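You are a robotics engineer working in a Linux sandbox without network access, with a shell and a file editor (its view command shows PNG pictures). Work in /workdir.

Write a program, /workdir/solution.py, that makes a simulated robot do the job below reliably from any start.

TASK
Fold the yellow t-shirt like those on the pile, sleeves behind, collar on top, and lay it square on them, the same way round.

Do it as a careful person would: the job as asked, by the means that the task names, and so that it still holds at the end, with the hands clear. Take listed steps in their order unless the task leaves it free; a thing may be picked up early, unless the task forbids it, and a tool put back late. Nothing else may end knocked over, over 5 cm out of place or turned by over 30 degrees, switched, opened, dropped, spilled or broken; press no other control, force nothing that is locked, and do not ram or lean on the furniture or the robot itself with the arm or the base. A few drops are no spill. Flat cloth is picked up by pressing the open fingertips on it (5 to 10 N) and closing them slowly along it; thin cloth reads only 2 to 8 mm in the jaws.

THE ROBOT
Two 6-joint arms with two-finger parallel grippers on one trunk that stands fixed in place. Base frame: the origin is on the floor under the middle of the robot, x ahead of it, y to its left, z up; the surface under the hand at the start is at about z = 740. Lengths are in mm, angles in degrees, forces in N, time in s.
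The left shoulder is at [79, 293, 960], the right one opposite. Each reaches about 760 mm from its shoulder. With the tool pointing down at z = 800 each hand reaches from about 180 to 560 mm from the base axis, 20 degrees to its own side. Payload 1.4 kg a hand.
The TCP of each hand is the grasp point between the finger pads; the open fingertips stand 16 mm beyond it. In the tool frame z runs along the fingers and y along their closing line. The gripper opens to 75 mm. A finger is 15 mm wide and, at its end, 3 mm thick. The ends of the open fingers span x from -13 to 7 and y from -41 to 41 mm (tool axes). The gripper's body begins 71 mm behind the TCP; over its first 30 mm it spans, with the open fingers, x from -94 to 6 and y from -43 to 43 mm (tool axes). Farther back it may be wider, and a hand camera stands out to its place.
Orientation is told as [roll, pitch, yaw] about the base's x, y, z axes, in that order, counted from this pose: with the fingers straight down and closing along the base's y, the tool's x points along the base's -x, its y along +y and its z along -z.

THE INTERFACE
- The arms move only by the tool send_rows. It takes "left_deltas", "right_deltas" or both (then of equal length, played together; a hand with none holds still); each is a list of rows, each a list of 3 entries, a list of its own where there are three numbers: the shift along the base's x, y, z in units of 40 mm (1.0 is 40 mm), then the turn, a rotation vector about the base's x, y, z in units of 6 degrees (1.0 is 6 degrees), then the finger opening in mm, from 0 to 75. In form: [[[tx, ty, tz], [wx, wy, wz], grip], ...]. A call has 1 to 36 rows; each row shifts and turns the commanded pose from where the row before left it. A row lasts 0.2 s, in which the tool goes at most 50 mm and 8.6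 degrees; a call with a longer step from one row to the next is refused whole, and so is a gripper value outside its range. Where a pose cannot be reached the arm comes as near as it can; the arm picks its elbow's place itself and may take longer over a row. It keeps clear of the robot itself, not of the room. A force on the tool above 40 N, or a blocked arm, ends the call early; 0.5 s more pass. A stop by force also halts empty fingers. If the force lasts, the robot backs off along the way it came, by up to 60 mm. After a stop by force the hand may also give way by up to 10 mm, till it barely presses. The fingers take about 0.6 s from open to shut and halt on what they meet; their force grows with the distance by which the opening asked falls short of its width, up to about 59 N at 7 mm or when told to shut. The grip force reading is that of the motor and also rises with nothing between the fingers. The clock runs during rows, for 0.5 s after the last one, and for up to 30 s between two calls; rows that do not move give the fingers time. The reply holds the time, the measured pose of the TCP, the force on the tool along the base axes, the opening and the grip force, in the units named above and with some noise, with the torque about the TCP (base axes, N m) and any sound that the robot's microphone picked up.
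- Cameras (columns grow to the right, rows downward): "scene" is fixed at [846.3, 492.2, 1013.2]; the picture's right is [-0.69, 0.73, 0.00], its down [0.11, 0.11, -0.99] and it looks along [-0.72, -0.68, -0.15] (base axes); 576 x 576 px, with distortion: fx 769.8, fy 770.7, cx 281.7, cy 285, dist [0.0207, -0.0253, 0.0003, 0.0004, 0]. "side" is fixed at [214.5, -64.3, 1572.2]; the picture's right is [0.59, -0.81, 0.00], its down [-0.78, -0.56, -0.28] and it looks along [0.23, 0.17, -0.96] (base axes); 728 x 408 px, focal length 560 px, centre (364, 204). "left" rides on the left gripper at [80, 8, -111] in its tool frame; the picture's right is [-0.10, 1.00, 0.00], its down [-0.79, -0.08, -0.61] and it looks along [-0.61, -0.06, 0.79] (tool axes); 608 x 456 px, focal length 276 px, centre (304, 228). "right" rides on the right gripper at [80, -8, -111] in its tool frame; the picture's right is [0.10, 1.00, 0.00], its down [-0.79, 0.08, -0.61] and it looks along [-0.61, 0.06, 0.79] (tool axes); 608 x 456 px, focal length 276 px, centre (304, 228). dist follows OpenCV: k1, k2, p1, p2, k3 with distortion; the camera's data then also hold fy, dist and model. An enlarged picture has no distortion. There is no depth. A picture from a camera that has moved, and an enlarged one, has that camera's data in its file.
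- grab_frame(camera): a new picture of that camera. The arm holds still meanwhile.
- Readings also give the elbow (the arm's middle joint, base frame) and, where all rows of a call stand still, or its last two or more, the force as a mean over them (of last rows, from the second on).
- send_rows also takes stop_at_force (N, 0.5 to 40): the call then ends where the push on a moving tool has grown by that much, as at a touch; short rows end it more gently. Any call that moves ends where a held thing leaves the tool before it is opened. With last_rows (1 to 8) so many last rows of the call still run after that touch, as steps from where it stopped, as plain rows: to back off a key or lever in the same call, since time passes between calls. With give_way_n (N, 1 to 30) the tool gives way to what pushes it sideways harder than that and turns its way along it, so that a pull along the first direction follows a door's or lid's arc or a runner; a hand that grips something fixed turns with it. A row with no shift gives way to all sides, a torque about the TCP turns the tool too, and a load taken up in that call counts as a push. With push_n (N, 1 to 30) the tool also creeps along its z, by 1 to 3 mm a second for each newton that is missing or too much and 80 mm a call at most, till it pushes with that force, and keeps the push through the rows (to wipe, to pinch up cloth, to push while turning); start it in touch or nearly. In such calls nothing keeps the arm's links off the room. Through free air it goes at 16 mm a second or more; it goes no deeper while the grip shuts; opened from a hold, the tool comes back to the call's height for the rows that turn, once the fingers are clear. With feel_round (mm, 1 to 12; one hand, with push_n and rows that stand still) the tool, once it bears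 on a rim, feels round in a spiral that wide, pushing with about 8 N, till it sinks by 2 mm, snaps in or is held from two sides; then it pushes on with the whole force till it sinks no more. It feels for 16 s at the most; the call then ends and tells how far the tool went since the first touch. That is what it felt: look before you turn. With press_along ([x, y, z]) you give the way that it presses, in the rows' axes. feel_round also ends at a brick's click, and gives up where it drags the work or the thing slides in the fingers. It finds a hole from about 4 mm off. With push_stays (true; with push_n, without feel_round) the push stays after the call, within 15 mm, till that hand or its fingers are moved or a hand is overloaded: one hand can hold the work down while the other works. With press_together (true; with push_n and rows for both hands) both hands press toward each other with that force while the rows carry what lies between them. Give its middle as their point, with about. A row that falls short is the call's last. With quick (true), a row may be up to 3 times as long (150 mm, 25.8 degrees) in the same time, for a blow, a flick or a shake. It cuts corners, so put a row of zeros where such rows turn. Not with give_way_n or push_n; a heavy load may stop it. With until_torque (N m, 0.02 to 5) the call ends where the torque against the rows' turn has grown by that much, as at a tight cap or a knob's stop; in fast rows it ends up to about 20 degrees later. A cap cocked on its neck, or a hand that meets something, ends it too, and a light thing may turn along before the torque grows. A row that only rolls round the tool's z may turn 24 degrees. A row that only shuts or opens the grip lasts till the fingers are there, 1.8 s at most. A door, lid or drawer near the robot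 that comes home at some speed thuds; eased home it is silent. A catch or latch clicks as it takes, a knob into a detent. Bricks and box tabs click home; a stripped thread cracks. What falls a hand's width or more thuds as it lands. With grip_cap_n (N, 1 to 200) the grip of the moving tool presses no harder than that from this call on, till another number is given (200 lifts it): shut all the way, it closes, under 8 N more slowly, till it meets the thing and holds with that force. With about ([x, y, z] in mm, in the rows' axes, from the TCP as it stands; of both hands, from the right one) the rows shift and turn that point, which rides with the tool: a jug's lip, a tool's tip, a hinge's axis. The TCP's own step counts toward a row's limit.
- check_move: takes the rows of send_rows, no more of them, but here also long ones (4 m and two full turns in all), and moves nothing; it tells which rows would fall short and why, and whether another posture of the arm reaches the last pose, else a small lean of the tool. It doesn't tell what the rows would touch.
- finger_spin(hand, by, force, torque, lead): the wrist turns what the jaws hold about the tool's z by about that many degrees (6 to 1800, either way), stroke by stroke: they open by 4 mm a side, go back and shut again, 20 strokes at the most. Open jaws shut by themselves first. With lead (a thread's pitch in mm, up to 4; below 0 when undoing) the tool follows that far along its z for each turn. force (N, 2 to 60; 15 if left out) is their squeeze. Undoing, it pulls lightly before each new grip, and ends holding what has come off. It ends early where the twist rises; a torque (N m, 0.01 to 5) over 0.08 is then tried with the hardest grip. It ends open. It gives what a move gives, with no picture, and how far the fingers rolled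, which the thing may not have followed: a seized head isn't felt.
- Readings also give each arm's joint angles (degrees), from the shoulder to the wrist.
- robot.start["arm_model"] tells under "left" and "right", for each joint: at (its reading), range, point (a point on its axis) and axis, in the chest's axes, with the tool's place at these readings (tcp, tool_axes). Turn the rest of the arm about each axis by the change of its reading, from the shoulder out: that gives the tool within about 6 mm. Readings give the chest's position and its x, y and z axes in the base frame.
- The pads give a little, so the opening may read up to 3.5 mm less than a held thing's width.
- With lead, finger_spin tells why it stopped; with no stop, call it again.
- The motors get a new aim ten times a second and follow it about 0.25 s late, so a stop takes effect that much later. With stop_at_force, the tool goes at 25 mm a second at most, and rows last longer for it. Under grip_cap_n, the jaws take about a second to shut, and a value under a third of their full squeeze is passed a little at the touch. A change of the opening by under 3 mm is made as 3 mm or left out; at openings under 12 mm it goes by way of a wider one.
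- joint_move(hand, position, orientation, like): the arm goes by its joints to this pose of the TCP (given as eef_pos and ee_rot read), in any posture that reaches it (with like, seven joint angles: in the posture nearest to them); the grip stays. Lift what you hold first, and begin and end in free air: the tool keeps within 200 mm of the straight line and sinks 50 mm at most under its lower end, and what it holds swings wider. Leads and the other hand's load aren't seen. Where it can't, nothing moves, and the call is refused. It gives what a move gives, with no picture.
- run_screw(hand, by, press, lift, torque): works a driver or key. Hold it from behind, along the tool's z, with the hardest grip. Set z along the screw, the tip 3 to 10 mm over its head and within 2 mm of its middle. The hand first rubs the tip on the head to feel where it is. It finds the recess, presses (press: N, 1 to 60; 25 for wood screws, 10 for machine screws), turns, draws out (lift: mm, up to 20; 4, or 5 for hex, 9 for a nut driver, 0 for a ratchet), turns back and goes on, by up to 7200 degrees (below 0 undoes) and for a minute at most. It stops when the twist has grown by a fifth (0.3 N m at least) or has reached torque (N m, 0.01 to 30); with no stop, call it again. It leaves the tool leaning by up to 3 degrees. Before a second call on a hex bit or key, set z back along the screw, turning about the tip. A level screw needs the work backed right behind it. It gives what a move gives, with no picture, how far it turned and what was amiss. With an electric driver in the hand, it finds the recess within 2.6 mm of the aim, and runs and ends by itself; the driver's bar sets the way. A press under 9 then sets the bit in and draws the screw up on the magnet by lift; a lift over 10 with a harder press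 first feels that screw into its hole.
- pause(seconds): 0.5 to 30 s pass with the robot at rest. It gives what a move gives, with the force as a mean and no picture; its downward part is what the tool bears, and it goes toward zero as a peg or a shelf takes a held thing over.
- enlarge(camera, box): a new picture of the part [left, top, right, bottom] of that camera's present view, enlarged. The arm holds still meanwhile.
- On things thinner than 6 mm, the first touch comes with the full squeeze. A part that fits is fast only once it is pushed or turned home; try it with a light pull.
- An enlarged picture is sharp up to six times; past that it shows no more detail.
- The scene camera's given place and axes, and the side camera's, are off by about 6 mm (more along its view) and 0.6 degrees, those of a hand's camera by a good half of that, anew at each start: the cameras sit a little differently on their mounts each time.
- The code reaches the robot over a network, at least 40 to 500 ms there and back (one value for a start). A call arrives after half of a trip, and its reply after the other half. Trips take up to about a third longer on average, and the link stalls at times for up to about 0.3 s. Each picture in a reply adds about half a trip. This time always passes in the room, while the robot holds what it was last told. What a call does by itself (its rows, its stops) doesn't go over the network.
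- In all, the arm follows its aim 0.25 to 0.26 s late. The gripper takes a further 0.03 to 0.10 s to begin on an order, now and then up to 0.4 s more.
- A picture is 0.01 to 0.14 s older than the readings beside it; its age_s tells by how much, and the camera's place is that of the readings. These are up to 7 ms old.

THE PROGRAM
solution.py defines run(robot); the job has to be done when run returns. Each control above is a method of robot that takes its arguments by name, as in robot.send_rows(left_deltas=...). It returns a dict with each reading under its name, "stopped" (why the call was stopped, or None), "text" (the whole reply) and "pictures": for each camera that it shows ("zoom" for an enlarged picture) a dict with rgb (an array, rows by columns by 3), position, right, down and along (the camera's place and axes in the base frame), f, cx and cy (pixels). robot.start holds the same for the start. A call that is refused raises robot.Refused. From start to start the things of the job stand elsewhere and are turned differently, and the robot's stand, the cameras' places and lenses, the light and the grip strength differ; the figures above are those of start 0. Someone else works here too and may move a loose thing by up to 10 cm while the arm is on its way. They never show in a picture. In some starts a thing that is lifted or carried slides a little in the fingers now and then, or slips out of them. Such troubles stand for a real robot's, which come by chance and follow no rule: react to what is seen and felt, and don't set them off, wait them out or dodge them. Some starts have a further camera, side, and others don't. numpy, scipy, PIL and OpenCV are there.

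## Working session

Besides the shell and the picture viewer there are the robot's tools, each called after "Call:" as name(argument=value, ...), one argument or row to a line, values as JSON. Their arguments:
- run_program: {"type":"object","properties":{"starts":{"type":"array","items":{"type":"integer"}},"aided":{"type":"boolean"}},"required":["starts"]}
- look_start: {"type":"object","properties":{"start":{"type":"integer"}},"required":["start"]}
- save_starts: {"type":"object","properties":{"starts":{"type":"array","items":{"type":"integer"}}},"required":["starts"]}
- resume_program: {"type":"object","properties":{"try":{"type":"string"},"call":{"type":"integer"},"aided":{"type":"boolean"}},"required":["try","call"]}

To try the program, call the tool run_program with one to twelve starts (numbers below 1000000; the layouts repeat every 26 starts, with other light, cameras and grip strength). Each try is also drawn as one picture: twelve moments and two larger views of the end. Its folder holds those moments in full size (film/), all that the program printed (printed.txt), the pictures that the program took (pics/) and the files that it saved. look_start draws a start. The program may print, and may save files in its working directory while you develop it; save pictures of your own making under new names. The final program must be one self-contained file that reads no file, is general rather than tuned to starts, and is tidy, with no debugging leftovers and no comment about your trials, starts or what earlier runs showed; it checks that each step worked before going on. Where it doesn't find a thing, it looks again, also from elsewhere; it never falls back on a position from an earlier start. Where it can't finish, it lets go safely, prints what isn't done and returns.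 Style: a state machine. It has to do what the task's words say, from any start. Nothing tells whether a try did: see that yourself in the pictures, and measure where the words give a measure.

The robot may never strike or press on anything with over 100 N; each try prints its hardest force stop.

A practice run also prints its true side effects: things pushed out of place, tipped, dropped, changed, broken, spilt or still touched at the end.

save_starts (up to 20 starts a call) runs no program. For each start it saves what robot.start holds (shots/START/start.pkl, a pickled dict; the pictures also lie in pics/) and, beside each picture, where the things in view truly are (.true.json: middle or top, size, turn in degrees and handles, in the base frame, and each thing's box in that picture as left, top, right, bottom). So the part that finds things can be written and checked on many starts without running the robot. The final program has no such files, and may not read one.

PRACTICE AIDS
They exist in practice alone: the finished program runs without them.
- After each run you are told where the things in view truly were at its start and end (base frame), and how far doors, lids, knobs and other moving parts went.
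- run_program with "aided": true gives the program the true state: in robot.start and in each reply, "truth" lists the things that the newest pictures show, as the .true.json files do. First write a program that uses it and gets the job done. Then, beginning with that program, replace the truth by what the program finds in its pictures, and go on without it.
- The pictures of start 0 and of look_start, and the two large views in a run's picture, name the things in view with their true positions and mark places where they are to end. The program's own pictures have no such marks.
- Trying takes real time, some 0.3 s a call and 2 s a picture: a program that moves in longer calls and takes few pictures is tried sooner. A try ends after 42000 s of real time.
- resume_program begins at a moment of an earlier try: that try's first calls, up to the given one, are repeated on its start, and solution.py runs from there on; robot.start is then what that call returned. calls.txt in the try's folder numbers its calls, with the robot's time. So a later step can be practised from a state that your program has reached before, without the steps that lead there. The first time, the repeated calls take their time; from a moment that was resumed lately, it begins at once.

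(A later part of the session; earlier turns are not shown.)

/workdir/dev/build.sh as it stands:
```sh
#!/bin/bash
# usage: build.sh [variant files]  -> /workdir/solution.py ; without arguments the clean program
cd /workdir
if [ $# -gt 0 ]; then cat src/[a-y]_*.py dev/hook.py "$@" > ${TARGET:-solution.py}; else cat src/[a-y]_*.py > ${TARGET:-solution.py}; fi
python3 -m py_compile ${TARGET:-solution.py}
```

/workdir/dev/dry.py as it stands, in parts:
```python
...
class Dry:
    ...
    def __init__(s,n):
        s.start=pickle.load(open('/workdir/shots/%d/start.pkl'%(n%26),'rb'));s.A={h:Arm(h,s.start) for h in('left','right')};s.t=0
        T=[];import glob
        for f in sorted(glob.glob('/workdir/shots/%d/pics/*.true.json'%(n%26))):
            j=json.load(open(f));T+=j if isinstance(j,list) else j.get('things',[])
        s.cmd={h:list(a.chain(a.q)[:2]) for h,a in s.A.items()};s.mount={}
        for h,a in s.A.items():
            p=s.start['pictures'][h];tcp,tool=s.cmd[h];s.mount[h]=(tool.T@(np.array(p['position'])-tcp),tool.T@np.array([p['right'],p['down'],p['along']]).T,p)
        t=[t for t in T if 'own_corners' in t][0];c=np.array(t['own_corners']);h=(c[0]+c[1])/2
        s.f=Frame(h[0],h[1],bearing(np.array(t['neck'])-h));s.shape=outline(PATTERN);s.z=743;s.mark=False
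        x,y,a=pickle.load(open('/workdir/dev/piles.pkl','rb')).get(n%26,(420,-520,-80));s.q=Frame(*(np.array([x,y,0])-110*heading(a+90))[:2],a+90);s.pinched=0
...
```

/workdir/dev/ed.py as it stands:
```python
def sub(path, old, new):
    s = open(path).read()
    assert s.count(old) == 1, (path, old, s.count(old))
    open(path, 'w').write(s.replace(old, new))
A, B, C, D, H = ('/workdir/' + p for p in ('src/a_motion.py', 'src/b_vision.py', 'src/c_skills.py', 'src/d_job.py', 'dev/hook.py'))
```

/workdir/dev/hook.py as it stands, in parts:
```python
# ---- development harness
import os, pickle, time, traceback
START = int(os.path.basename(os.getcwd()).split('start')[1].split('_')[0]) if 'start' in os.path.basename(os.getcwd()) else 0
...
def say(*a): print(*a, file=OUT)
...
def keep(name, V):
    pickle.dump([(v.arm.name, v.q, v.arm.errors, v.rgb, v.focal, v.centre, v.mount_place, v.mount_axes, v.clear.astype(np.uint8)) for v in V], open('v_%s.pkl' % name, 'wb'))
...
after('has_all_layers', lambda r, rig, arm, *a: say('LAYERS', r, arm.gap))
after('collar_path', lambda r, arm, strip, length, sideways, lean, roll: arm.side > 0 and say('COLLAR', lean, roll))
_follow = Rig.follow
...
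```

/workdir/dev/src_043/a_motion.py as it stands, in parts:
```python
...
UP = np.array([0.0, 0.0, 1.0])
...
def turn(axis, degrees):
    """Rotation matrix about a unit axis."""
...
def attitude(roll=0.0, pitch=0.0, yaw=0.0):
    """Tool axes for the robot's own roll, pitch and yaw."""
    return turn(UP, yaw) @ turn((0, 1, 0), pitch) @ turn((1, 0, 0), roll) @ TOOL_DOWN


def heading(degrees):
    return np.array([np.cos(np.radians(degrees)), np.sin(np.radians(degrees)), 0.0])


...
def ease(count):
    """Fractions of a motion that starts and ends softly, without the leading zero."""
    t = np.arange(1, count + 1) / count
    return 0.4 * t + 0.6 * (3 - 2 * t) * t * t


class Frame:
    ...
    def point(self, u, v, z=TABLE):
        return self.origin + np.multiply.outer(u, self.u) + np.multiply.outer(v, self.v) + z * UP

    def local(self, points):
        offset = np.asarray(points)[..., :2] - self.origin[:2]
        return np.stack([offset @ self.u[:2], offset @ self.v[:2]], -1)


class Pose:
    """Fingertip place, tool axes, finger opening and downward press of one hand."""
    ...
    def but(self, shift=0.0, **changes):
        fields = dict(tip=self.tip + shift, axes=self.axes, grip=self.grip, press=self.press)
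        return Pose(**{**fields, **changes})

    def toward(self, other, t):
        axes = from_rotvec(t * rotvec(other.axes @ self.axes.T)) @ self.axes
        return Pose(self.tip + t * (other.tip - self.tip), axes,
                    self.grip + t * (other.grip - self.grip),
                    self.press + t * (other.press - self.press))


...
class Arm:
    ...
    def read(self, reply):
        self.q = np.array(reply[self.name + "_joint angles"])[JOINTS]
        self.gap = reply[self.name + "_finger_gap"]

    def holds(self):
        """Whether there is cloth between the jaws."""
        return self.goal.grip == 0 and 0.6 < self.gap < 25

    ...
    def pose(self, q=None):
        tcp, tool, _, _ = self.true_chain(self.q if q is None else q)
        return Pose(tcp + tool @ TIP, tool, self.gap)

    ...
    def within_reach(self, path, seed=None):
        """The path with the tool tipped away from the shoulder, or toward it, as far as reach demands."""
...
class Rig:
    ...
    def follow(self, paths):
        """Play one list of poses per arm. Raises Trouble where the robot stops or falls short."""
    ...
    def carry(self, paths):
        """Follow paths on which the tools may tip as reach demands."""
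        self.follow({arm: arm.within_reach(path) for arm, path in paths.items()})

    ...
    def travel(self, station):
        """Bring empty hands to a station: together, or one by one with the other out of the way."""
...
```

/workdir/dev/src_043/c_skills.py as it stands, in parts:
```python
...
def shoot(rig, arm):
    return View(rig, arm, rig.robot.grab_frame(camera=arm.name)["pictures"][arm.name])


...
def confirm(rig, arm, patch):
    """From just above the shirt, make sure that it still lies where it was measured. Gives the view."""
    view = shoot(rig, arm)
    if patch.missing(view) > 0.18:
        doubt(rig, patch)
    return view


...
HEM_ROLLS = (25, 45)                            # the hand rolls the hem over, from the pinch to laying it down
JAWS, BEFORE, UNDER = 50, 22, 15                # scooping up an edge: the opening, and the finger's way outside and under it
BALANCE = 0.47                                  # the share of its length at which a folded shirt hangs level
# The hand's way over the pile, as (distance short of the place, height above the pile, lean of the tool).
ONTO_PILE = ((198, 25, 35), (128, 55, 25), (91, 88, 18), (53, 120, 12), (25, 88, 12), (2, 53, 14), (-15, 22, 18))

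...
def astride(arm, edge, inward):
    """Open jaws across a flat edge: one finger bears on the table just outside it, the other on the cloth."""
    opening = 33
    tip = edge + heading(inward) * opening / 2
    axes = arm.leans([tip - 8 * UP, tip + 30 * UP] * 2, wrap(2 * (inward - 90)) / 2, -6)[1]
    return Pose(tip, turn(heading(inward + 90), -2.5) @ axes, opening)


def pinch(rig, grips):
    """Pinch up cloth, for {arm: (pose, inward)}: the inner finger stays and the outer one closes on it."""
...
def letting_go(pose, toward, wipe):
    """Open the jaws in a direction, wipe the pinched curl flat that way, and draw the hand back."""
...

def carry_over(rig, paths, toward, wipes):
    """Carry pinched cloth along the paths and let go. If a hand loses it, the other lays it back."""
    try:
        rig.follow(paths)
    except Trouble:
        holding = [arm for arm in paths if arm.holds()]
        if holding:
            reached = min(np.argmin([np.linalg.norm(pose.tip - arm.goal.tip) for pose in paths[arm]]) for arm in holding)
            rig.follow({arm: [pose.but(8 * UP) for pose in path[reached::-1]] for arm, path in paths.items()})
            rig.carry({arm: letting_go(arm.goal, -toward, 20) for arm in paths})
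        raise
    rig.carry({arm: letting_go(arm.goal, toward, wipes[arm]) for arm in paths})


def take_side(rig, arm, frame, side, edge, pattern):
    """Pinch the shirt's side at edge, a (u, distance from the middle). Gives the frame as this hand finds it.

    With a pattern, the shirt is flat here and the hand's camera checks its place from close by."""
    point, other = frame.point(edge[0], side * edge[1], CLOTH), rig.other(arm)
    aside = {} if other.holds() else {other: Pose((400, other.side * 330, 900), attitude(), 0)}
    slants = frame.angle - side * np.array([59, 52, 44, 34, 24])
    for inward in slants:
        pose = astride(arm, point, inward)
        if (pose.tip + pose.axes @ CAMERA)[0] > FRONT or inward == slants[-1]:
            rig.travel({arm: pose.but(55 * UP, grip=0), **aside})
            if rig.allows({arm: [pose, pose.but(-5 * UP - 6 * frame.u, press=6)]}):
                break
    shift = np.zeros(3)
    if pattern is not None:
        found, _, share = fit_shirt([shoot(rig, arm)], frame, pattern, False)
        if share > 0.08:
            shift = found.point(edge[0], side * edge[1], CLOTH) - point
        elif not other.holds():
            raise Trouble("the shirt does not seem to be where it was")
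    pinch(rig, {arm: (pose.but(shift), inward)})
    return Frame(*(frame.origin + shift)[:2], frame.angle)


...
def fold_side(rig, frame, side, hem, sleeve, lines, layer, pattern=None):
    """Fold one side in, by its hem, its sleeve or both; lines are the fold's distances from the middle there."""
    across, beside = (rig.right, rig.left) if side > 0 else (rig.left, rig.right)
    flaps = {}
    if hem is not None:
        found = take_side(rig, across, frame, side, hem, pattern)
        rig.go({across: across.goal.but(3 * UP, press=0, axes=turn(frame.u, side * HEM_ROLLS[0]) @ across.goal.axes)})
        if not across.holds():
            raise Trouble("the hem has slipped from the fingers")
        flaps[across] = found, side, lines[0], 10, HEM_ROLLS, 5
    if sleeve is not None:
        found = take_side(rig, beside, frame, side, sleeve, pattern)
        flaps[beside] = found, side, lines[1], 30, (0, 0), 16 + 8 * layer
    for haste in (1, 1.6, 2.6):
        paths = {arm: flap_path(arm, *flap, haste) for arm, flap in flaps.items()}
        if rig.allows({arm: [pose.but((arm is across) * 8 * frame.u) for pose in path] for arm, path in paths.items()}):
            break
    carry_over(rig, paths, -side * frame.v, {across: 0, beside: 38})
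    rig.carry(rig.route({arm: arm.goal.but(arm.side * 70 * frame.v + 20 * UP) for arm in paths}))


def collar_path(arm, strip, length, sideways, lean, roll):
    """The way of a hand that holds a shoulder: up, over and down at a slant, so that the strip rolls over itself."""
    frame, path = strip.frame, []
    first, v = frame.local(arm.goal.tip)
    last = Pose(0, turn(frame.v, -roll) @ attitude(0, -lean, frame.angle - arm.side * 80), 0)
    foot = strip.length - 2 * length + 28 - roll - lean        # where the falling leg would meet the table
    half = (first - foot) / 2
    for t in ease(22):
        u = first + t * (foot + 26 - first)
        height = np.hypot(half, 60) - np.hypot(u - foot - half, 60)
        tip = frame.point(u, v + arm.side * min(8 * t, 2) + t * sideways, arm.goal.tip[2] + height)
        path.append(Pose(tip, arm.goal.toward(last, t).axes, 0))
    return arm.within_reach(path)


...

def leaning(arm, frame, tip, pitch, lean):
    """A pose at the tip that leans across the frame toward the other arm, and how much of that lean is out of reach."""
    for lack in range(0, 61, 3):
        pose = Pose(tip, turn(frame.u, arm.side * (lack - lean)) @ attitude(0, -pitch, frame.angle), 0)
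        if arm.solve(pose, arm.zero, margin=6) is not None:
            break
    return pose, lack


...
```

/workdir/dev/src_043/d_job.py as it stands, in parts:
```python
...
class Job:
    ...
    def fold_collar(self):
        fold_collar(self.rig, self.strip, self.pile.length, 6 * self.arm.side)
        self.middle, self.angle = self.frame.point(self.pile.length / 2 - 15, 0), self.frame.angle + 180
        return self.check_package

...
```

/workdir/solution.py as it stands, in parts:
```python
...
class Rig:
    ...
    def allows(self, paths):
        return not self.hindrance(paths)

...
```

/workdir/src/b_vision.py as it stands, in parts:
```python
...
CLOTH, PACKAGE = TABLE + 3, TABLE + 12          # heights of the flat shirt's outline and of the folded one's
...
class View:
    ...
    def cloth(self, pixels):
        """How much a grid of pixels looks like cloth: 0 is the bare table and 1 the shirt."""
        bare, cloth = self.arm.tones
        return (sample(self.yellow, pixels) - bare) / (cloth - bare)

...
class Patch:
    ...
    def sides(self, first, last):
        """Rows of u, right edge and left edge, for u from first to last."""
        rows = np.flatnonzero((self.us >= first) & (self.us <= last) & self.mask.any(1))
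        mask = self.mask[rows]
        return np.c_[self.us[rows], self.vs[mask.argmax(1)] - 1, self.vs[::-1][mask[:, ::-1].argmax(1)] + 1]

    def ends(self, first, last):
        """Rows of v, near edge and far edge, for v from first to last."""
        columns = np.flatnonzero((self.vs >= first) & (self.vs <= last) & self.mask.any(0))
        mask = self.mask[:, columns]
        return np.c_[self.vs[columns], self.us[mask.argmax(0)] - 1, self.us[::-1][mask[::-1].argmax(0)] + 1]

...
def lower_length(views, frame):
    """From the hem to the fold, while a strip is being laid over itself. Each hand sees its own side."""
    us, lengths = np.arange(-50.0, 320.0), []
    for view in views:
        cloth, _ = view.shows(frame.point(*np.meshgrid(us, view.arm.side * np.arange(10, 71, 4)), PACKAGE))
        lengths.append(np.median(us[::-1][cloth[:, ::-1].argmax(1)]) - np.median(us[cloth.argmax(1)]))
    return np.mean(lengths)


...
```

View /workdir/dev/v.jpg

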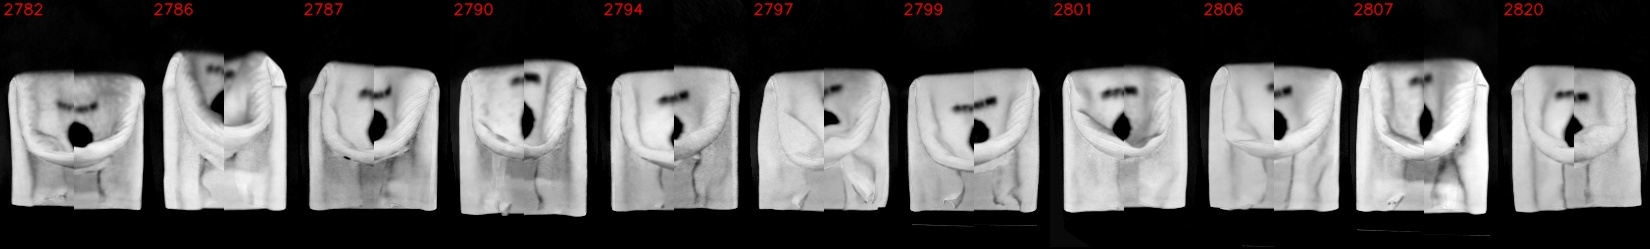

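```bash
cd /workdir && cat > /tmp/e.py <<'E'
import sys; sys.path.insert(0,'/workdir/dev')
from ed import *
sub(B,'''        lengths.append(np.median(us''','''        cloth = cv2.morphologyEx(cloth.astype(np.uint8), cv2.MORPH_OPEN, np.ones((1, 9), np.uint8))
        lengths.append(np.median(us''')
s=open(C).read()
i=s.index('def carry_over('); j=s.index('def take_side(')
s=s[:i]+'''def carry_over(rig, paths, toward, steps=None):
    """Carry pinched cloth along the paths, or these steps of them. If a hand loses it, the other lays it back."""
    try:
        rig.follow({arm: path if steps is None else [path[k] for k in steps] for arm, path in paths.items()})
    except Trouble:
        reached = [np.argmin([np.linalg.norm(pose.tip - arm.goal.tip) for pose in path])
                   for arm, path in paths.items() if arm.holds()]
        if reached:
            rig.follow({arm: [pose.but(8 * UP) for pose in path[min(reached)::-1]] for arm, path in paths.items()})
            rig.carry({arm: letting_go(arm.goal, -toward, 20) for arm in paths})
        raise


'''+s[j:]
open(C,'w').write(s)
sub(C,'''    carry_over(rig, paths, -side * frame.v, {across: 0, beside: 38})
''','''    carry_over(rig, paths, -side * frame.v)
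    rig.carry({arm: letting_go(arm.goal, -side * frame.v, 38 if arm is beside else 0) for arm in paths})
''')
s=open(C).read()
i=s.index('def collar_path('); j=s.index('def leaning(')
s=s[:i]+'''def collar_path(arm, held, strip, length, sideways, lean, roll):
    """The way of a hand that holds a shoulder: up, over and down at a slant, so that the strip rolls over itself."""
    frame, path = strip.frame, []
    first, v = frame.local(held.tip)
    last = Pose(0, turn(frame.v, -roll) @ attitude(0, -lean, frame.angle - arm.side * 80), 0)
    foot = strip.length - 2 * length + 40 - roll - lean        # where the falling leg would meet the table
    half = (first - foot) / 2
    for t in ease(ARC_STEPS):
        u = first + t * (foot + 26 - first)
        height = np.hypot(half, 60) - np.hypot(u - foot - half, 60)
        tip = frame.point(u, v + arm.side * min(8 * t, 2) + t * sideways, held.tip[2] + height)
        path.append(Pose(tip, held.toward(last, t).axes, 0))
    return arm.within_reach(path)


def collar_paths(rig, held, strip, length, sideways):
    """The ways of both hands, leaning so that they keep clear of each other and of the robot."""
    frame, lean, roll = strip.frame, 27, 8
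    for _ in range(6):
        paths = {arm: collar_path(arm, pose, strip, length, sideways, lean, roll) for arm, pose in held.items()}
        wholes = {arm: path + letting_go(path[-1], -frame.u, COLLAR_WIPE) for arm, path in paths.items()}
        hindrance = rig.hindrance({arm: [pose.but(-3 * arm.side * frame.v) for pose in wholes[arm]] for arm in held})
        if not hindrance:
            break
        lean, roll = (lean + 4, roll) if "other arm" in hindrance else (lean, roll - 4)
    return paths


def take_shoulders(rig, strip):
    """Pinch the strip by its two far corners. Gives how far to the left of the strip's axis their middle is."""
    frame, grips = strip.frame, {}
    _, right, left = np.median(strip.patch.sides(strip.length - 65, strip.length - 35), 0)
    for arm, v in ((rig.left, left - 12), (rig.right, right + 12)):
        edge = frame.point(np.median(strip.patch.ends(v - 7, v + 7)[:, 2]), v, CLOTH)
        inward = frame.angle - arm.side * 135
        grips[arm] = astride(arm, edge - 5 * heading(inward), inward), inward
    rig.travel({arm: pose.but(45 * UP, grip=0) for arm, (pose, _) in grips.items()})
    for arm in rig.arms:
        confirm(rig, arm, strip.patch)
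    rig.follow({arm: [arm.goal.but(grip=pose.grip)] for arm, (pose, _) in grips.items()})
    pinch(rig, grips)
    return (left + right) / 2


def fold_collar(rig, strip, length, offset):
    """Lay the shoulders on the hem, at an offset to the side, so that the shirt ends as long as asked.

    Before they come down, the hands look where the fold has formed; if it is off, they go back and lay it anew."""
    frame, sideways = strip.frame, offset - take_shoulders(rig, strip)
    held, asked, steps = {arm: arm.goal for arm in rig.arms}, length, range(ARC_LOOK)
    for _ in range(3):
        paths = collar_paths(rig, held, strip, asked, sideways)
        carry_over(rig, paths, -frame.u, steps)
        short = length + 6 - strip.length + lower_length([shoot(rig, arm) for arm in rig.arms], frame)
        if not 4 < abs(short) < 60:
            break
        asked, steps = asked + np.clip(short, -18, 18), [*range(ARC_LOOK - 2, ARC_BACK, -1), *range(ARC_BACK, ARC_LOOK)]
    carry_over(rig, paths, -frame.u, range(ARC_LOOK, ARC_STEPS))
    rig.carry({arm: letting_go(arm.goal, -frame.u, COLLAR_WIPE) for arm in rig.arms})


'''+s[j:]
open(C,'w').write(s)
sub(C,'''JAWS, BEFORE,''','''ARC_STEPS, ARC_LOOK, ARC_BACK = 22, 17, 8       # of the collar's arc: all, those up to a look, and where to start anew
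COLLAR_WIPE = 25                                # how far the fingers stroke the shoulders as they let go
JAWS, BEFORE,''')
sub(C,'''ONTO_PILE = ((198, 25, 35), (128, 55, 25), (91, 88, 18), (53, 120, 12), (25, 88, 12), (2, 53, 14), (-15, 22, 18))''','''ONTO_PILE = ((201, 25, 35), (131, 55, 25), (94, 88, 18), (56, 120, 12), (28, 88, 12), (5, 53, 14), (-12, 22, 18))''')
sub(D,'fold_collar(self.rig, self.strip, self.pile.length, 6 * self.arm.side)','fold_collar(self.rig, self.strip, self.pile.length - 4, 9 * self.arm.side)')
sub(H,"lambda r, arm, strip, length, sideways, lean, roll: arm.side > 0 and say('COLLAR', lean, roll))","lambda r, arm, held, strip, length, sideways, lean, roll: arm.side > 0 and say('COLLAR', lean, roll, '%.0f' % length))\nafter('lower_length', lambda r, V, f: (say('LOWER', r), keep('lower%d' % len(glob.glob('v_lower*')), V)))")
sub(H,"import os, pickle, time, traceback","import os, glob, pickle, time, traceback")
sub(H,"        import glob\n","")
E
python3 /tmp/e.py; cat dev/v0.py; dev/build.sh dev/v0.py && timeout 500 python3 dev/dry.py 2 2>&1 | tail -5; sed -n 1,200p dev/dry.py | grep -n "out.txt\|chdir" ; cat dev/sum.sh
```

```text
The shirt lies folded on the pile.
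dry 2 sim 257 s, real 11 s
3:n=int(sys.argv[1]);d='/tmp/dry/000_start%d'%n;os.system('rm -rf '+d);os.makedirs(d,exist_ok=True);os.chdir(d)
#!/bin/bash
cd /workdir; for d in $(ls -d runs/$1_* | sort -t t -k3 -n); do f=$d/out.txt
echo "${d#*start} P$(grep PINCH $f | tr -d "a-zA-Z'(),[]\n" | tr -s ' ') S$(grep STRIP $f | tail -1 | grep -o '] [-0-9.]* L.*like [-0-9.]*') K$(grep PACKAGE $f | tail -1 | grep -o ' L.*') g$(grep SCOOP $f | cut -d' ' -f2 | tr '\n' ' ')$(grep NOTE $f | grep -o '\[.*' | sed 's/\.[0-9]//g') $(grep OVERH $f | tail -1 | sed 's/\.[0-9]//g; s/OVERHANG/O/')"
[ -n "$2" ] && { grep 'REP package' $f | tail -1 | cut -c12-; grep 'REP final' $f | tail -1 | cut -c10-; } | tr -d ',' | sed 's/\[\[/[/g; s/\]\]/]/g'; done
```

```bash
cd /workdir && rm -rf runs/034_* runs/035_* runs/036_* runs/038_*; rm -f runs/04[01]_*/st_*.pkl; rm -rf runs/04[01]_*/pics; du -sh runs
```

```text
1.5G	runs
```

Call:
run_program(
  starts=[2860,2861,2864,2866,2868,2870,2872,2874,2876,2878,2880,2882],
  aided=true,
)

```text
start 2860: the program ran to its end; ended at 291 s after 264 calls; force stops 0; side effects: none; picture: runs/044_start2860/film.png
truly, at the start (base frame, mm): yellow t-shirt middle [519.0, 19.0, 742.0], its own corners (two of the hem, then the upper outer ends) [[313.0, -179.0, 742.0], [266.0, 151.0, 742.0], [597.0, 285.0, 743.0], [668.0, -215.0, 743.0]], the middle of its top edge [720.0, 47.0, 742.0], 100% lying open; folded yellow t-shirt middle [456.0, -316.0, 792.0], turned -99.0 degrees; folded yellow t-shirt middle [458.0, -329.0, 771.0], turned -98.0 degrees; folded yellow t-shirt middle [464.0, -325.0, 750.0], turned -100.0 degrees
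truly, at the end (base frame, mm): yellow t-shirt middle [442.0, -321.0, 814.0], its own corners (two of the hem, then the upper outer ends) [[543.0, -296.0, 811.0], [525.0, -350.0, 812.0], [439.0, -282.0, 811.0], [434.0, -359.0, 815.0]], the middle of its top edge [553.0, -326.0, 808.0], 27% lying open; folded yellow t-shirt middle [456.0, -316.0, 792.0], turned -99.0 degrees; folded yellow t-shirt middle [458.0, -329.0, 771.0], turned -98.0 degrees; folded yellow t-shirt middle [464.0, -325.0, 750.0], turned -100.0 degrees
The shirt lies folded on the pile.

start 2861: the program ran to its end; ended at 295 s after 231 calls; force stops 0; side effects: none; picture: runs/044_start2861/film.png
truly, at the start (base frame, mm): yellow t-shirt middle [446.0, 56.0, 742.0], its own corners (two of the hem, then the upper outer ends) [[226.0, -126.0, 742.0], [204.0, 206.0, 742.0], [544.0, 315.0, 743.0], [577.0, -189.0, 743.0]], the middle of its top edge [648.0, 69.0, 742.0], 100% lying open; folded yellow t-shirt middle [297.0, -368.0, 792.0], turned -99.0 degrees; folded yellow t-shirt middle [299.0, -382.0, 771.0], turned -98.0 degrees; folded yellow t-shirt middle [305.0, -378.0, 750.0], turned -101.0 degrees
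truly, at the end (base frame, mm): yellow t-shirt middle [288.0, -365.0, 815.0], its own corners (two of the hem, then the upper outer ends) [[393.0, -336.0, 812.0], [378.0, -429.0, 814.0], [284.0, -382.0, 807.0], [308.0, -413.0, 816.0]], the middle of its top edge [391.0, -388.0, 811.0], 26% lying open; folded yellow t-shirt middle [297.0, -368.0, 792.0], turned -99.0 degrees; folded yellow t-shirt middle [299.0, -382.0, 771.0], turned -98.0 degrees; folded yellow t-shirt middle [305.0, -378.0, 750.0], turned -101.0 degrees
The shirt lies folded on the pile.

start 2864: the program ran to its end; ended at 298 s after 261 calls; force stops 0; side effects: none; picture: runs/044_start2864/film.png
truly, at the start (base frame, mm): yellow t-shirt middle [430.0, 33.0, 742.0], its own corners (two of the hem, then the upper outer ends) [[202.0, -138.0, 742.0], [195.0, 195.0, 742.0], [540.0, 288.0, 743.0], [550.0, -217.0, 743.0]], the middle of its top edge [633.0, 38.0, 742.0], 100% lying open; folded yellow t-shirt middle [444.0, -409.0, 792.0], turned -104.0 degrees; folded yellow t-shirt middle [445.0, -422.0, 771.0], turned -103.0 degrees; folded yellow t-shirt middle [451.0, -415.0, 750.0], turned -105.0 degrees
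truly, at the end (base frame, mm): yellow t-shirt middle [433.0, -405.0, 813.0], its own corners (two of the hem, then the upper outer ends) [[540.0, -385.0, 811.0], [522.0, -460.0, 813.0], [451.0, -367.0, 810.0], [443.0, -454.0, 816.0]], the middle of its top edge [537.0, -427.0, 811.0], 28% lying open; folded yellow t-shirt middle [444.0, -409.0, 792.0], turned -104.0 degrees; folded yellow t-shirt middle [445.0, -422.0, 771.0], turned -103.0 degrees; folded yellow t-shirt middle [451.0, -415.0, 750.0], turned -105.0 degrees
The shirt lies folded on the pile.

start 2866: the program ran to its end; ended at 335 s after 233 calls; force stops 0; side effects: none; picture: runs/044_start2866/film.png
truly, at the start (base frame, mm): yellow t-shirt middle [476.0, 107.0, 742.0], its own corners (two of the hem, then the upper outer ends) [[298.0, -116.0, 742.0], [208.0, 204.0, 742.0], [517.0, 381.0, 743.0], [655.0, -105.0, 743.0]], the middle of its top edge [671.0, 162.0, 742.0], 100% lying open; folded yellow t-shirt middle [319.0, -292.0, 792.0], turned -79.0 degrees; folded yellow t-shirt middle [325.0, -293.0, 771.0], turned -78.0 degrees; folded yellow t-shirt middle [329.0, -286.0, 750.0], turned -81.0 degrees
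truly, at the end (base frame, mm): yellow t-shirt middle [301.0, -292.0, 815.0], its own corners (two of the hem, then the upper outer ends) [[406.0, -224.0, 815.0], [411.0, -303.0, 818.0], [288.0, -226.0, 812.0], [335.0, -338.0, 820.0]], the middle of its top edge [400.0, -277.0, 819.0], 26% lying open; folded yellow t-shirt middle [319.0, -292.0, 792.0], turned -79.0 degrees; folded yellow t-shirt middle [325.0, -293.0, 771.0], turned -78.0 degrees; folded yellow t-shirt middle [329.0, -286.0, 750.0], turned -81.0 degrees
The shirt lies folded on the pile.

start 2868: the program ran to its end; ended at 295 s after 254 calls; force stops 0; side effects: none; picture: runs/044_start2868/film.png
truly, at the start (base frame, mm): yellow t-shirt middle [476.0, 73.0, 742.0], its own corners (two of the hem, then the upper outer ends) [[313.0, -161.0, 742.0], [202.0, 153.0, 742.0], [500.0, 349.0, 743.0], [668.0, -127.0, 743.0]], the middle of its top edge [667.0, 141.0, 742.0], 100% lying open; folded yellow t-shirt middle [367.0, -401.0, 792.0], turned -103.0 degrees; folded yellow t-shirt middle [368.0, -414.0, 771.0], turned -102.0 degrees; folded yellow t-shirt middle [374.0, -408.0, 750.0], turned -105.0 degrees
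truly, at the end (base frame, mm): yellow t-shirt middle [350.0, -400.0, 814.0], its own corners (two of the hem, then the upper outer ends) [[468.0, -396.0, 812.0], [445.0, -462.0, 812.0], [372.0, -361.0, 811.0], [340.0, -451.0, 816.0]], the middle of its top edge [449.0, -413.0, 808.0], 28% lying open; folded yellow t-shirt middle [367.0, -401.0, 792.0], turned -103.0 degrees; folded yellow t-shirt middle [368.0, -414.0, 771.0], turned -102.0 degrees; folded yellow t-shirt middle [374.0, -408.0, 750.0], turned -105.0 degrees
The shirt lies folded on the pile.

start 2870: the program ran to its end; ended at 407 s after 256 calls; force stops 0; side effects: none; picture: runs/044_start2870/film.png
truly, at the start (base frame, mm): yellow t-shirt middle [490.0, 60.0, 742.0], its own corners (two of the hem, then the upper outer ends) [[323.0, -171.0, 742.0], [217.0, 145.0, 742.0], [519.0, 336.0, 743.0], [678.0, -143.0, 743.0]], the middle of its top edge [682.0, 124.0, 742.0], 100% lying open; folded yellow t-shirt middle [399.0, -399.0, 792.0], turned -95.0 degrees; folded yellow t-shirt middle [402.0, -410.0, 771.0], turned -94.0 degrees; folded yellow t-shirt middle [408.0, -406.0, 750.0], turned -97.0 degrees
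truly, at the end (base frame, mm): yellow t-shirt middle [384.0, -396.0, 816.0], its own corners (two of the hem, then the upper outer ends) [[500.0, -360.0, 813.0], [471.0, -483.0, 811.0], [380.0, -347.0, 811.0], [384.0, -430.0, 812.0]], the middle of its top edge [490.0, -406.0, 815.0], 26% lying open; folded yellow t-shirt middle [399.0, -400.0, 792.0], turned -95.0 degrees; folded yellow t-shirt middle [402.0, -410.0, 771.0], turned -94.0 degrees; folded yellow t-shirt middle [408.0, -406.0, 750.0], turned -97.0 degrees
The shirt lies folded on the pile.

start 2872: the program ran to its end; ended at 294 s after 260 calls; force stops 0; side effects: none; picture: runs/044_start2872/film.png
truly, at the start (base frame, mm): yellow t-shirt middle [498.0, -28.0, 742.0], its own corners (two of the hem, then the upper outer ends) [[225.0, -112.0, 742.0], [331.0, 203.0, 742.0], [687.0, 175.0, 743.0], [527.0, -304.0, 743.0]], the middle of its top edge [690.0, -92.0, 742.0], 100% lying open; folded yellow t-shirt middle [357.0, -497.0, 792.0], turned -101.0 degrees; folded yellow t-shirt middle [358.0, -511.0, 771.0], turned -100.0 degrees; folded yellow t-shirt middle [365.0, -505.0, 750.0], turned -102.0 degrees
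truly, at the end (base frame, mm): yellow t-shirt middle [346.0, -501.0, 816.0], its own corners (two of the hem, then the upper outer ends) [[460.0, -479.0, 815.0], [438.0, -544.0, 810.0], [348.0, -464.0, 811.0], [358.0, -547.0, 817.0]], the middle of its top edge [446.0, -520.0, 818.0], 26% lying open; folded yellow t-shirt middle [357.0, -497.0, 792.0], turned -101.0 degrees; folded yellow t-shirt middle [358.0, -511.0, 771.0], turned -100.0 degrees; folded yellow t-shirt middle [365.0, -505.0, 750.0], turned -102.0 degrees
The shirt lies folded on the pile.

start 2874: the program ran to its end; ended at 340 s after 251 calls; force stops 0; side effects: none; picture: runs/044_start2874/film.png
truly, at the start (base frame, mm): yellow t-shirt middle [513.0, 156.0, 742.0], its own corners (two of the hem, then the upper outer ends) [[299.0, -33.0, 742.0], [266.0, 298.0, 742.0], [602.0, 418.0, 743.0], [652.0, -84.0, 743.0]], the middle of its top edge [715.0, 176.0, 742.0], 100% lying open; folded yellow t-shirt middle [519.0, -361.0, 792.0], turned -97.0 degrees; folded yellow t-shirt middle [522.0, -372.0, 771.0], turned -95.0 degrees; folded yellow t-shirt middle [528.0, -369.0, 750.0], turned -98.0 degrees
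truly, at the end (base frame, mm): yellow t-shirt middle [506.0, -351.0, 816.0], its own corners (two of the hem, then the upper outer ends) [[621.0, -318.0, 815.0], [602.0, -407.0, 816.0], [512.0, -324.0, 807.0], [518.0, -385.0, 815.0]], the middle of its top edge [606.0, -369.0, 815.0], 27% lying open; folded yellow t-shirt middle [519.0, -361.0, 792.0], turned -97.0 degrees; folded yellow t-shirt middle [522.0, -372.0, 771.0], turned -95.0 degrees; folded yellow t-shirt middle [528.0, -369.0, 750.0], turned -98.0 degrees
The shirt lies folded on the pile.

start 2876: the program ran to its end; ended at 334 s after 252 calls; force stops 0; side effects: none; picture: runs/044_start2876/film.png
truly, at the start (base frame, mm): yellow t-shirt middle [520.0, 83.0, 742.0], its own corners (two of the hem, then the upper outer ends) [[281.0, -73.0, 742.0], [297.0, 260.0, 742.0], [646.0, 329.0, 743.0], [623.0, -175.0, 743.0]], the middle of its top edge [723.0, 73.0, 742.0], 100% lying open; folded yellow t-shirt middle [421.0, -392.0, 792.0], turned -121.0 degrees; folded yellow t-shirt middle [418.0, -396.0, 771.0], turned -120.0 degrees; folded yellow t-shirt middle [426.0, -394.0, 750.0], turned -122.0 degrees
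truly, at the end (base frame, mm): yellow t-shirt middle [409.0, -378.0, 814.0], its own corners (two of the hem, then the upper outer ends) [[517.0, -392.0, 812.0], [476.0, -461.0, 810.0], [439.0, -328.0, 813.0], [407.0, -418.0, 815.0]], the middle of its top edge [502.0, -428.0, 813.0], 27% lying open; folded yellow t-shirt middle [420.0, -393.0, 792.0], turned -120.0 degrees; folded yellow t-shirt middle [418.0, -396.0, 771.0], turned -120.0 degrees; folded yellow t-shirt middle [426.0, -394.0, 750.0], turned -122.0 degrees
The shirt lies folded on the pile.

start 2878: the program ran to its end; ended at 316 s after 249 calls; force stops 0; side effects: none; picture: runs/044_start2878/film.png
truly, at the start (base frame, mm): yellow t-shirt middle [536.0, 106.0, 742.0], its own corners (two of the hem, then the upper outer ends) [[315.0, -74.0, 742.0], [295.0, 258.0, 742.0], [636.0, 364.0, 743.0], [666.0, -139.0, 743.0]], the middle of its top edge [738.0, 118.0, 742.0], 100% lying open; folded yellow t-shirt middle [435.0, -304.0, 792.0], turned -106.0 degrees; folded yellow t-shirt middle [435.0, -315.0, 771.0], turned -105.0 degrees; folded yellow t-shirt middle [442.0, -309.0, 750.0], turned -108.0 degrees
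truly, at the end (base frame, mm): yellow t-shirt middle [419.0, -299.0, 818.0], its own corners (two of the hem, then the upper outer ends) [[530.0, -310.0, 817.0], [497.0, -359.0, 809.0], [432.0, -233.0, 815.0], [409.0, -332.0, 814.0]], the middle of its top edge [507.0, -340.0, 811.0], 24% lying open; folded yellow t-shirt middle [435.0, -304.0, 792.0], turned -106.0 degrees; folded yellow t-shirt middle [435.0, -315.0, 771.0], turned -105.0 degrees; folded yellow t-shirt middle [442.0, -309.0, 750.0], turned -108.0 degrees
The shirt lies folded on the pile.

start 2880: the program ran to its end; ended at 378 s after 258 calls; force stops 0; side effects: none; picture: runs/044_start2880/film.png
truly, at the start (base frame, mm): yellow t-shirt middle [455.0, 21.0, 742.0], its own corners (two of the hem, then the upper outer ends) [[230.0, -153.0, 742.0], [218.0, 179.0, 742.0], [561.0, 277.0, 743.0], [579.0, -227.0, 743.0]], the middle of its top edge [658.0, 28.0, 742.0], 100% lying open
truly, at the end (base frame, mm): yellow t-shirt middle [388.0, -449.0, 816.0], its own corners (two of the hem, then the upper outer ends) [[484.0, -412.0, 813.0], [490.0, -480.0, 815.0], [381.0, -421.0, 817.0], [387.0, -461.0, 812.0]], the middle of its top edge [496.0, -458.0, 811.0], 27% lying open; folded yellow t-shirt middle [406.0, -447.0, 792.0], turned -90.0 degrees; folded yellow t-shirt middle [412.0, -454.0, 771.0], turned -89.0 degrees; folded yellow t-shirt middle [415.0, -450.0, 750.0], turned -92.0 degrees
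The shirt lies folded on the pile.

start 2882: the program ran to its end; ended at 333 s after 260 calls; force stops 0; side effects: none; picture: runs/044_start2882/film.png
truly, at the start (base frame, mm): yellow t-shirt middle [418.0, 43.0, 742.0], its own corners (two of the hem, then the upper outer ends) [[196.0, -136.0, 742.0], [178.0, 197.0, 742.0], [519.0, 302.0, 743.0], [547.0, -202.0, 743.0]], the middle of its top edge [621.0, 55.0, 742.0], 100% lying open; folded yellow t-shirt middle [481.0, -471.0, 792.0], turned -107.0 degrees; folded yellow t-shirt middle [482.0, -482.0, 771.0], turned -106.0 degrees; folded yellow t-shirt middle [488.0, -475.0, 750.0], turned -108.0 degrees
truly, at the end (base frame, mm): yellow t-shirt middle [468.0, -464.0, 816.0], its own corners (two of the hem, then the upper outer ends) [[588.0, -443.0, 814.0], [549.0, -524.0, 809.0], [468.0, -438.0, 807.0], [466.0, -518.0, 819.0]], the middle of its top edge [564.0, -489.0, 818.0], 27% lying open; folded yellow t-shirt middle [481.0, -471.0, 792.0], turned -107.0 degrees; folded yellow t-shirt middle [482.0, -482.0, 771.0], turned -106.0 degrees; folded yellow t-shirt middle [488.0, -475.0, 750.0], turned -108.0 degrees
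The shirt lies folded on the pile.
```

```bash
cd /workdir; for d in runs/044_*; do echo "${d#*start} C $(grep COLLAR $d/out.txt | cut -d' ' -f2- | tr '\n' ',') lower $(grep LOWER $d/out.txt | cut -d' ' -f2 | tr '\n' ' ') S $(grep STRIP $d/out.txt | tail -1 | grep -o ' L [0-9]*') K $(grep PACKAGE $d/out.txt | grep -o ' L [0-9]* W [0-9]*' | tr -d '\n') $(grep -E 'OVERH|MARK' $d/out.txt | sed 's/\.[0-9]//g; s/OVERHANG/O/' | tr '\n' ' ') $(grep -c TROUBLE $d/out.txt)"; done; python3 dev/fin.py 044 check_package:0; cp dev/v.jpg dev/v2.jpg; python3 dev/fin.py 044 inspect:-1
```

```text
2860 C 27 8 215,31 8 215,27 8 219,31 8 219, lower 220.75 216.5  S  L 438 K  L 215 W 184 L 217 W 190 L 213 W 188 O [-1 3 8 2] MARK [2 -5 29]  0
2861 C 27 8 211, lower 220.25  S  L 434 K  L 211 W 188 L 207 W 194 O [-5 3 4 7] MARK [1 -7 31]  0
2864 C 27 8 211, lower 216.25  S  L 436 K  L 212 W 190 L 212 W 186 L 210 W 186 O [1 0 4 6] MARK [-2 -4 29]  0
2866 C 27 8 210, lower 225.5  S  L 442 K  L 214 W 184 L 217 W 184 O [3 -1 2 6] MARK [-14 -3 29]  0
2868 C 27 8 208, lower 229.5  S  L 440 K  L 214 W 186 L 217 W 186 L 217 W 186 O [3 1 4 4] MARK [-14 -0 26]  0
2870 C 27 8 214,27 8 206, lower 216.75 225.75  S  L 445 K  L 212 W 192 L 213 W 188 L 213 W 188 O [-1 -0 2 10] MARK [-7 -2 24]  0
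2872 C 27 8 210,27 8 205, lower 220.5 224.5  S  L 441 K  L 213 W 184 L 214 W 182 L 213 W 182 O [-1 0 12 2] MARK [-3 -13 30]  0
2874 C 27 8 208, lower 233.0  S  L 444 K  L 216 W 198 L 219 W 196 L 214 W 198 O [-3 -0 1 16] MARK [-9 4 29]  0
2876 C 27 8 212,27 8 202, lower 215.25 222.0  S  L 443 K  L 208 W 192 L 209 W 196 L 207 W 196 O [5 -4 4 18] MARK [-7 3 28]  0
2878 C 27 8 208, lower 229.5  S  L 444 K  L 215 W 184 L 211 W 190 L 211 W 190 O [-3 -3 2 4] MARK [-10 -16 31]  0
2880 C 27 8 213,27 8 221, lower 225.5 219.75  S  L 437 K  L 208 W 186 L 210 W 180 L 207 W 180 O [3 -5 12 4] MARK [-7 -11 29]  0
2882 C 27 8 206,27 8 191, lower 212.25 223.75  S  L 438 K  L 211 W 190 L 211 W 184 L 202 W 186 O [3 -2 1 9] MARK [-11 2 32]  0
```

View /workdir/dev/v2.jpg

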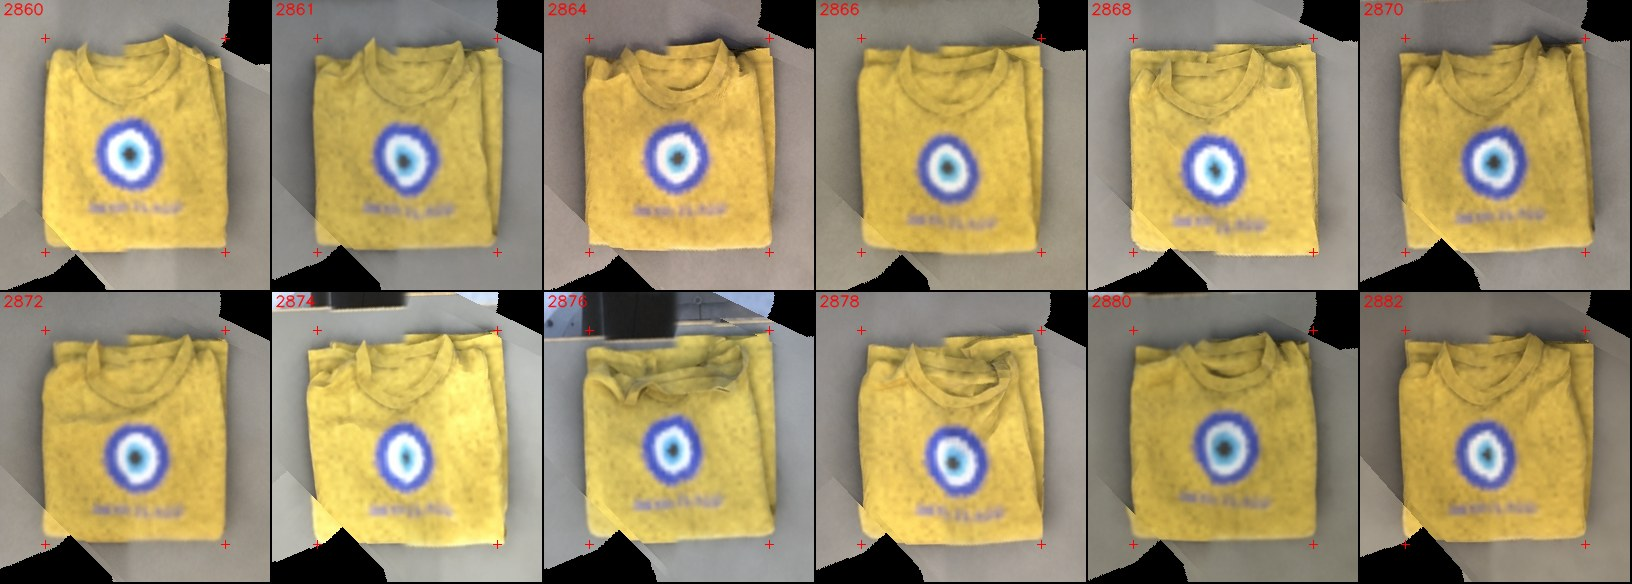

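View /workdir/dev/v.jpg

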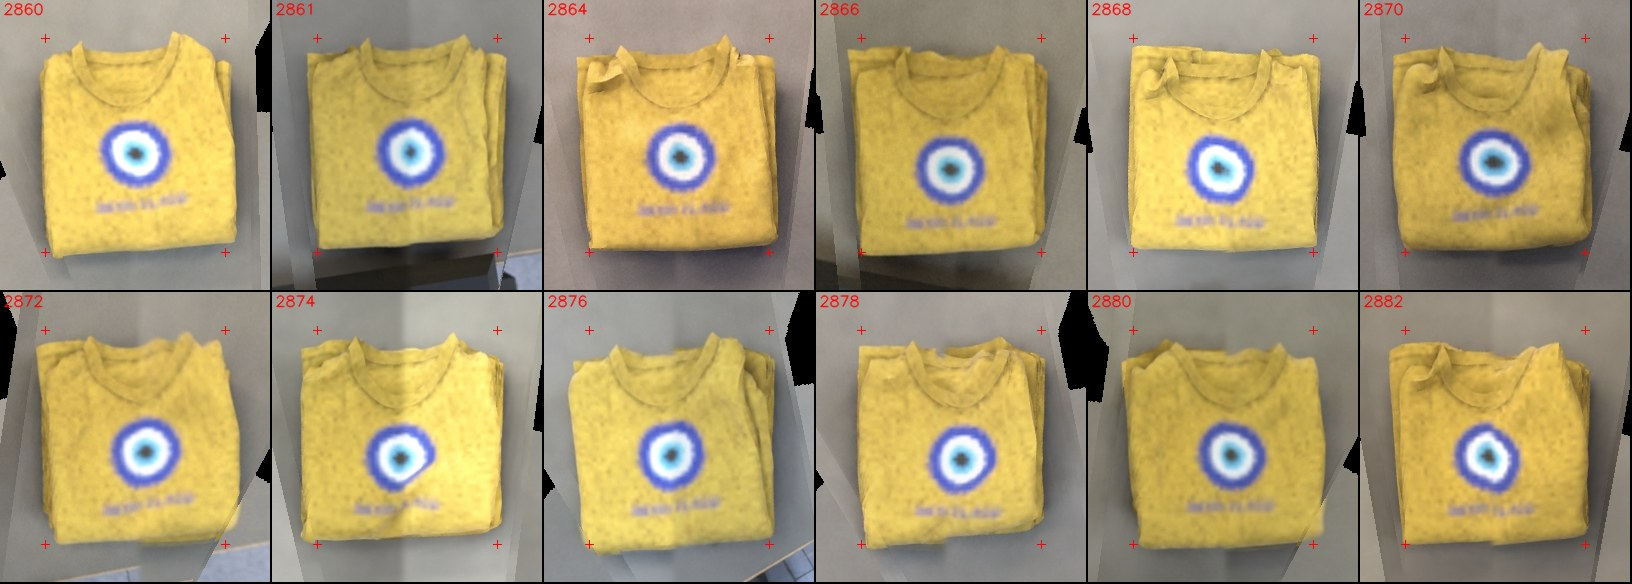

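```bash
cd /workdir && cat > /tmp/e.py <<'E'
import sys; sys.path.insert(0,'/workdir/dev')
from ed import *
sub(C,'2 * length + 40 - roll','2 * length + 35 - roll')
sub(C,'''        short = length + 6 - strip.length + lower_length([shoot(rig, arm) for arm in rig.arms], frame)
''','''        short = length - (strip.length - BEND - lower_length([shoot(rig, arm) for arm in rig.arms], frame))
''')
sub(C,'''COLLAR_WIPE = 25 ''','''BEND = 10                                       # the length of cloth that the round of the collar's fold takes up
COLLAR_WIPE = 25 ''')
sub(D,'''        fold_collar(self.rig, self.strip, self.pile.length - 4, 9 * self.arm.side)
''','''        """Fold the strip to the length of the pile, and as nearly in half as that allows."""
        length = np.clip((self.strip.length - BEND) / 2, self.pile.length - 8, self.pile.length + 8)
        fold_collar(self.rig, self.strip, length, 8 * self.arm.side)
''')
E
python3 /tmp/e.py; dev/build.sh; awk 'length>120{print FILENAME": "FNR": "$0}' src/*.py; python3 - <<'E'
import ast,re
s=open('/workdir/solution.py').read(); t=ast.parse(s)
names=set()
for n in ast.walk(t):
    if isinstance(n,(ast.FunctionDef,ast.ClassDef)): names.add(n.name)
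    if isinstance(n,ast.Name) and n.id.isupper(): names.add(n.id)
    if isinstance(n,ast.Attribute) and isinstance(n.ctx,ast.Store): names.add(n.attr)
print([n for n in names if len(re.findall(r'\b'+n+r'\b',s))<2])
for f in ast.walk(t):
    if isinstance(f,ast.FunctionDef):
        st={n.id for n in ast.walk(f) if isinstance(n,ast.Name) and isinstance(n.ctx,ast.Store)}|{a.arg for a in f.args.args}
        ld={n.id for n in ast.walk(f) if isinstance(n,ast.Name) and isinstance(n.ctx,ast.Load)}
        if st-ld-{'_','self'}: print(f.name,st-ld-{'_','self'})
E
```

```text
src/b_vision.py: 329:         if 800 < disc.sum() < 4000 and seen[grown(4) > disc].mean() > 0.97 and (cloth[grown(9) > grown(5)] > 0.5).mean() > 0.7:
src/b_vision.py: 359:     return turns[np.argmax([folded.likeness + (folded.length - folded.width) / 30 for folded in turns] - np.array(doubts))]
src/c_skills.py: 79: JAWS, BEFORE, UNDER = 50, 22, 15                # scooping up an edge: the opening, and the finger's way outside and under it
src/c_skills.py: 129:     frames = [Frame(*(start.origin + t * (end.origin - start.origin))[:2], start.angle + t * wrap(end.angle - start.angle))
src/c_skills.py: 144:                 paths = {rig.left: path(rig.left, left, right, *posture), rig.right: path(rig.right, right, left, *posture)}
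src/c_skills.py: 186:         rig.follow({arm: [arm.goal.but(t * pose.grip / 2 * closing_line(pose, heading(inward)), grip=(1 - t) * pose.grip)
src/c_skills.py: 381:     """Whether a hand has lifted the whole edge of a folded shirt: it is thick in the jaws, or the table under it is bare."""
src/c_skills.py: 423:     pose = Pose(frame.point(along, edge + side * BEFORE, TABLE + 2) + JAWS / 2 * closing_line(pose, UP), pose.axes, JAWS)
src/d_job.py: 132:         fold_side(self.rig, self.frame, side, HEM_CORNER, SLEEVE_END, self.fold_lines(side), 2 - len(self.sides), self.pattern)
src/d_job.py: 228:         moved = np.linalg.norm(self.pile.middle() - before.middle()) > 12 or abs(self.pile.frame.angle - before.frame.angle) > 5
src/d_job.py: 246:             shove(self.rig, self.arm, patch, pile.frame.point(u, middle + hold), pile.frame.point(u, away * STAGE + hold), 0)
['neck']
```

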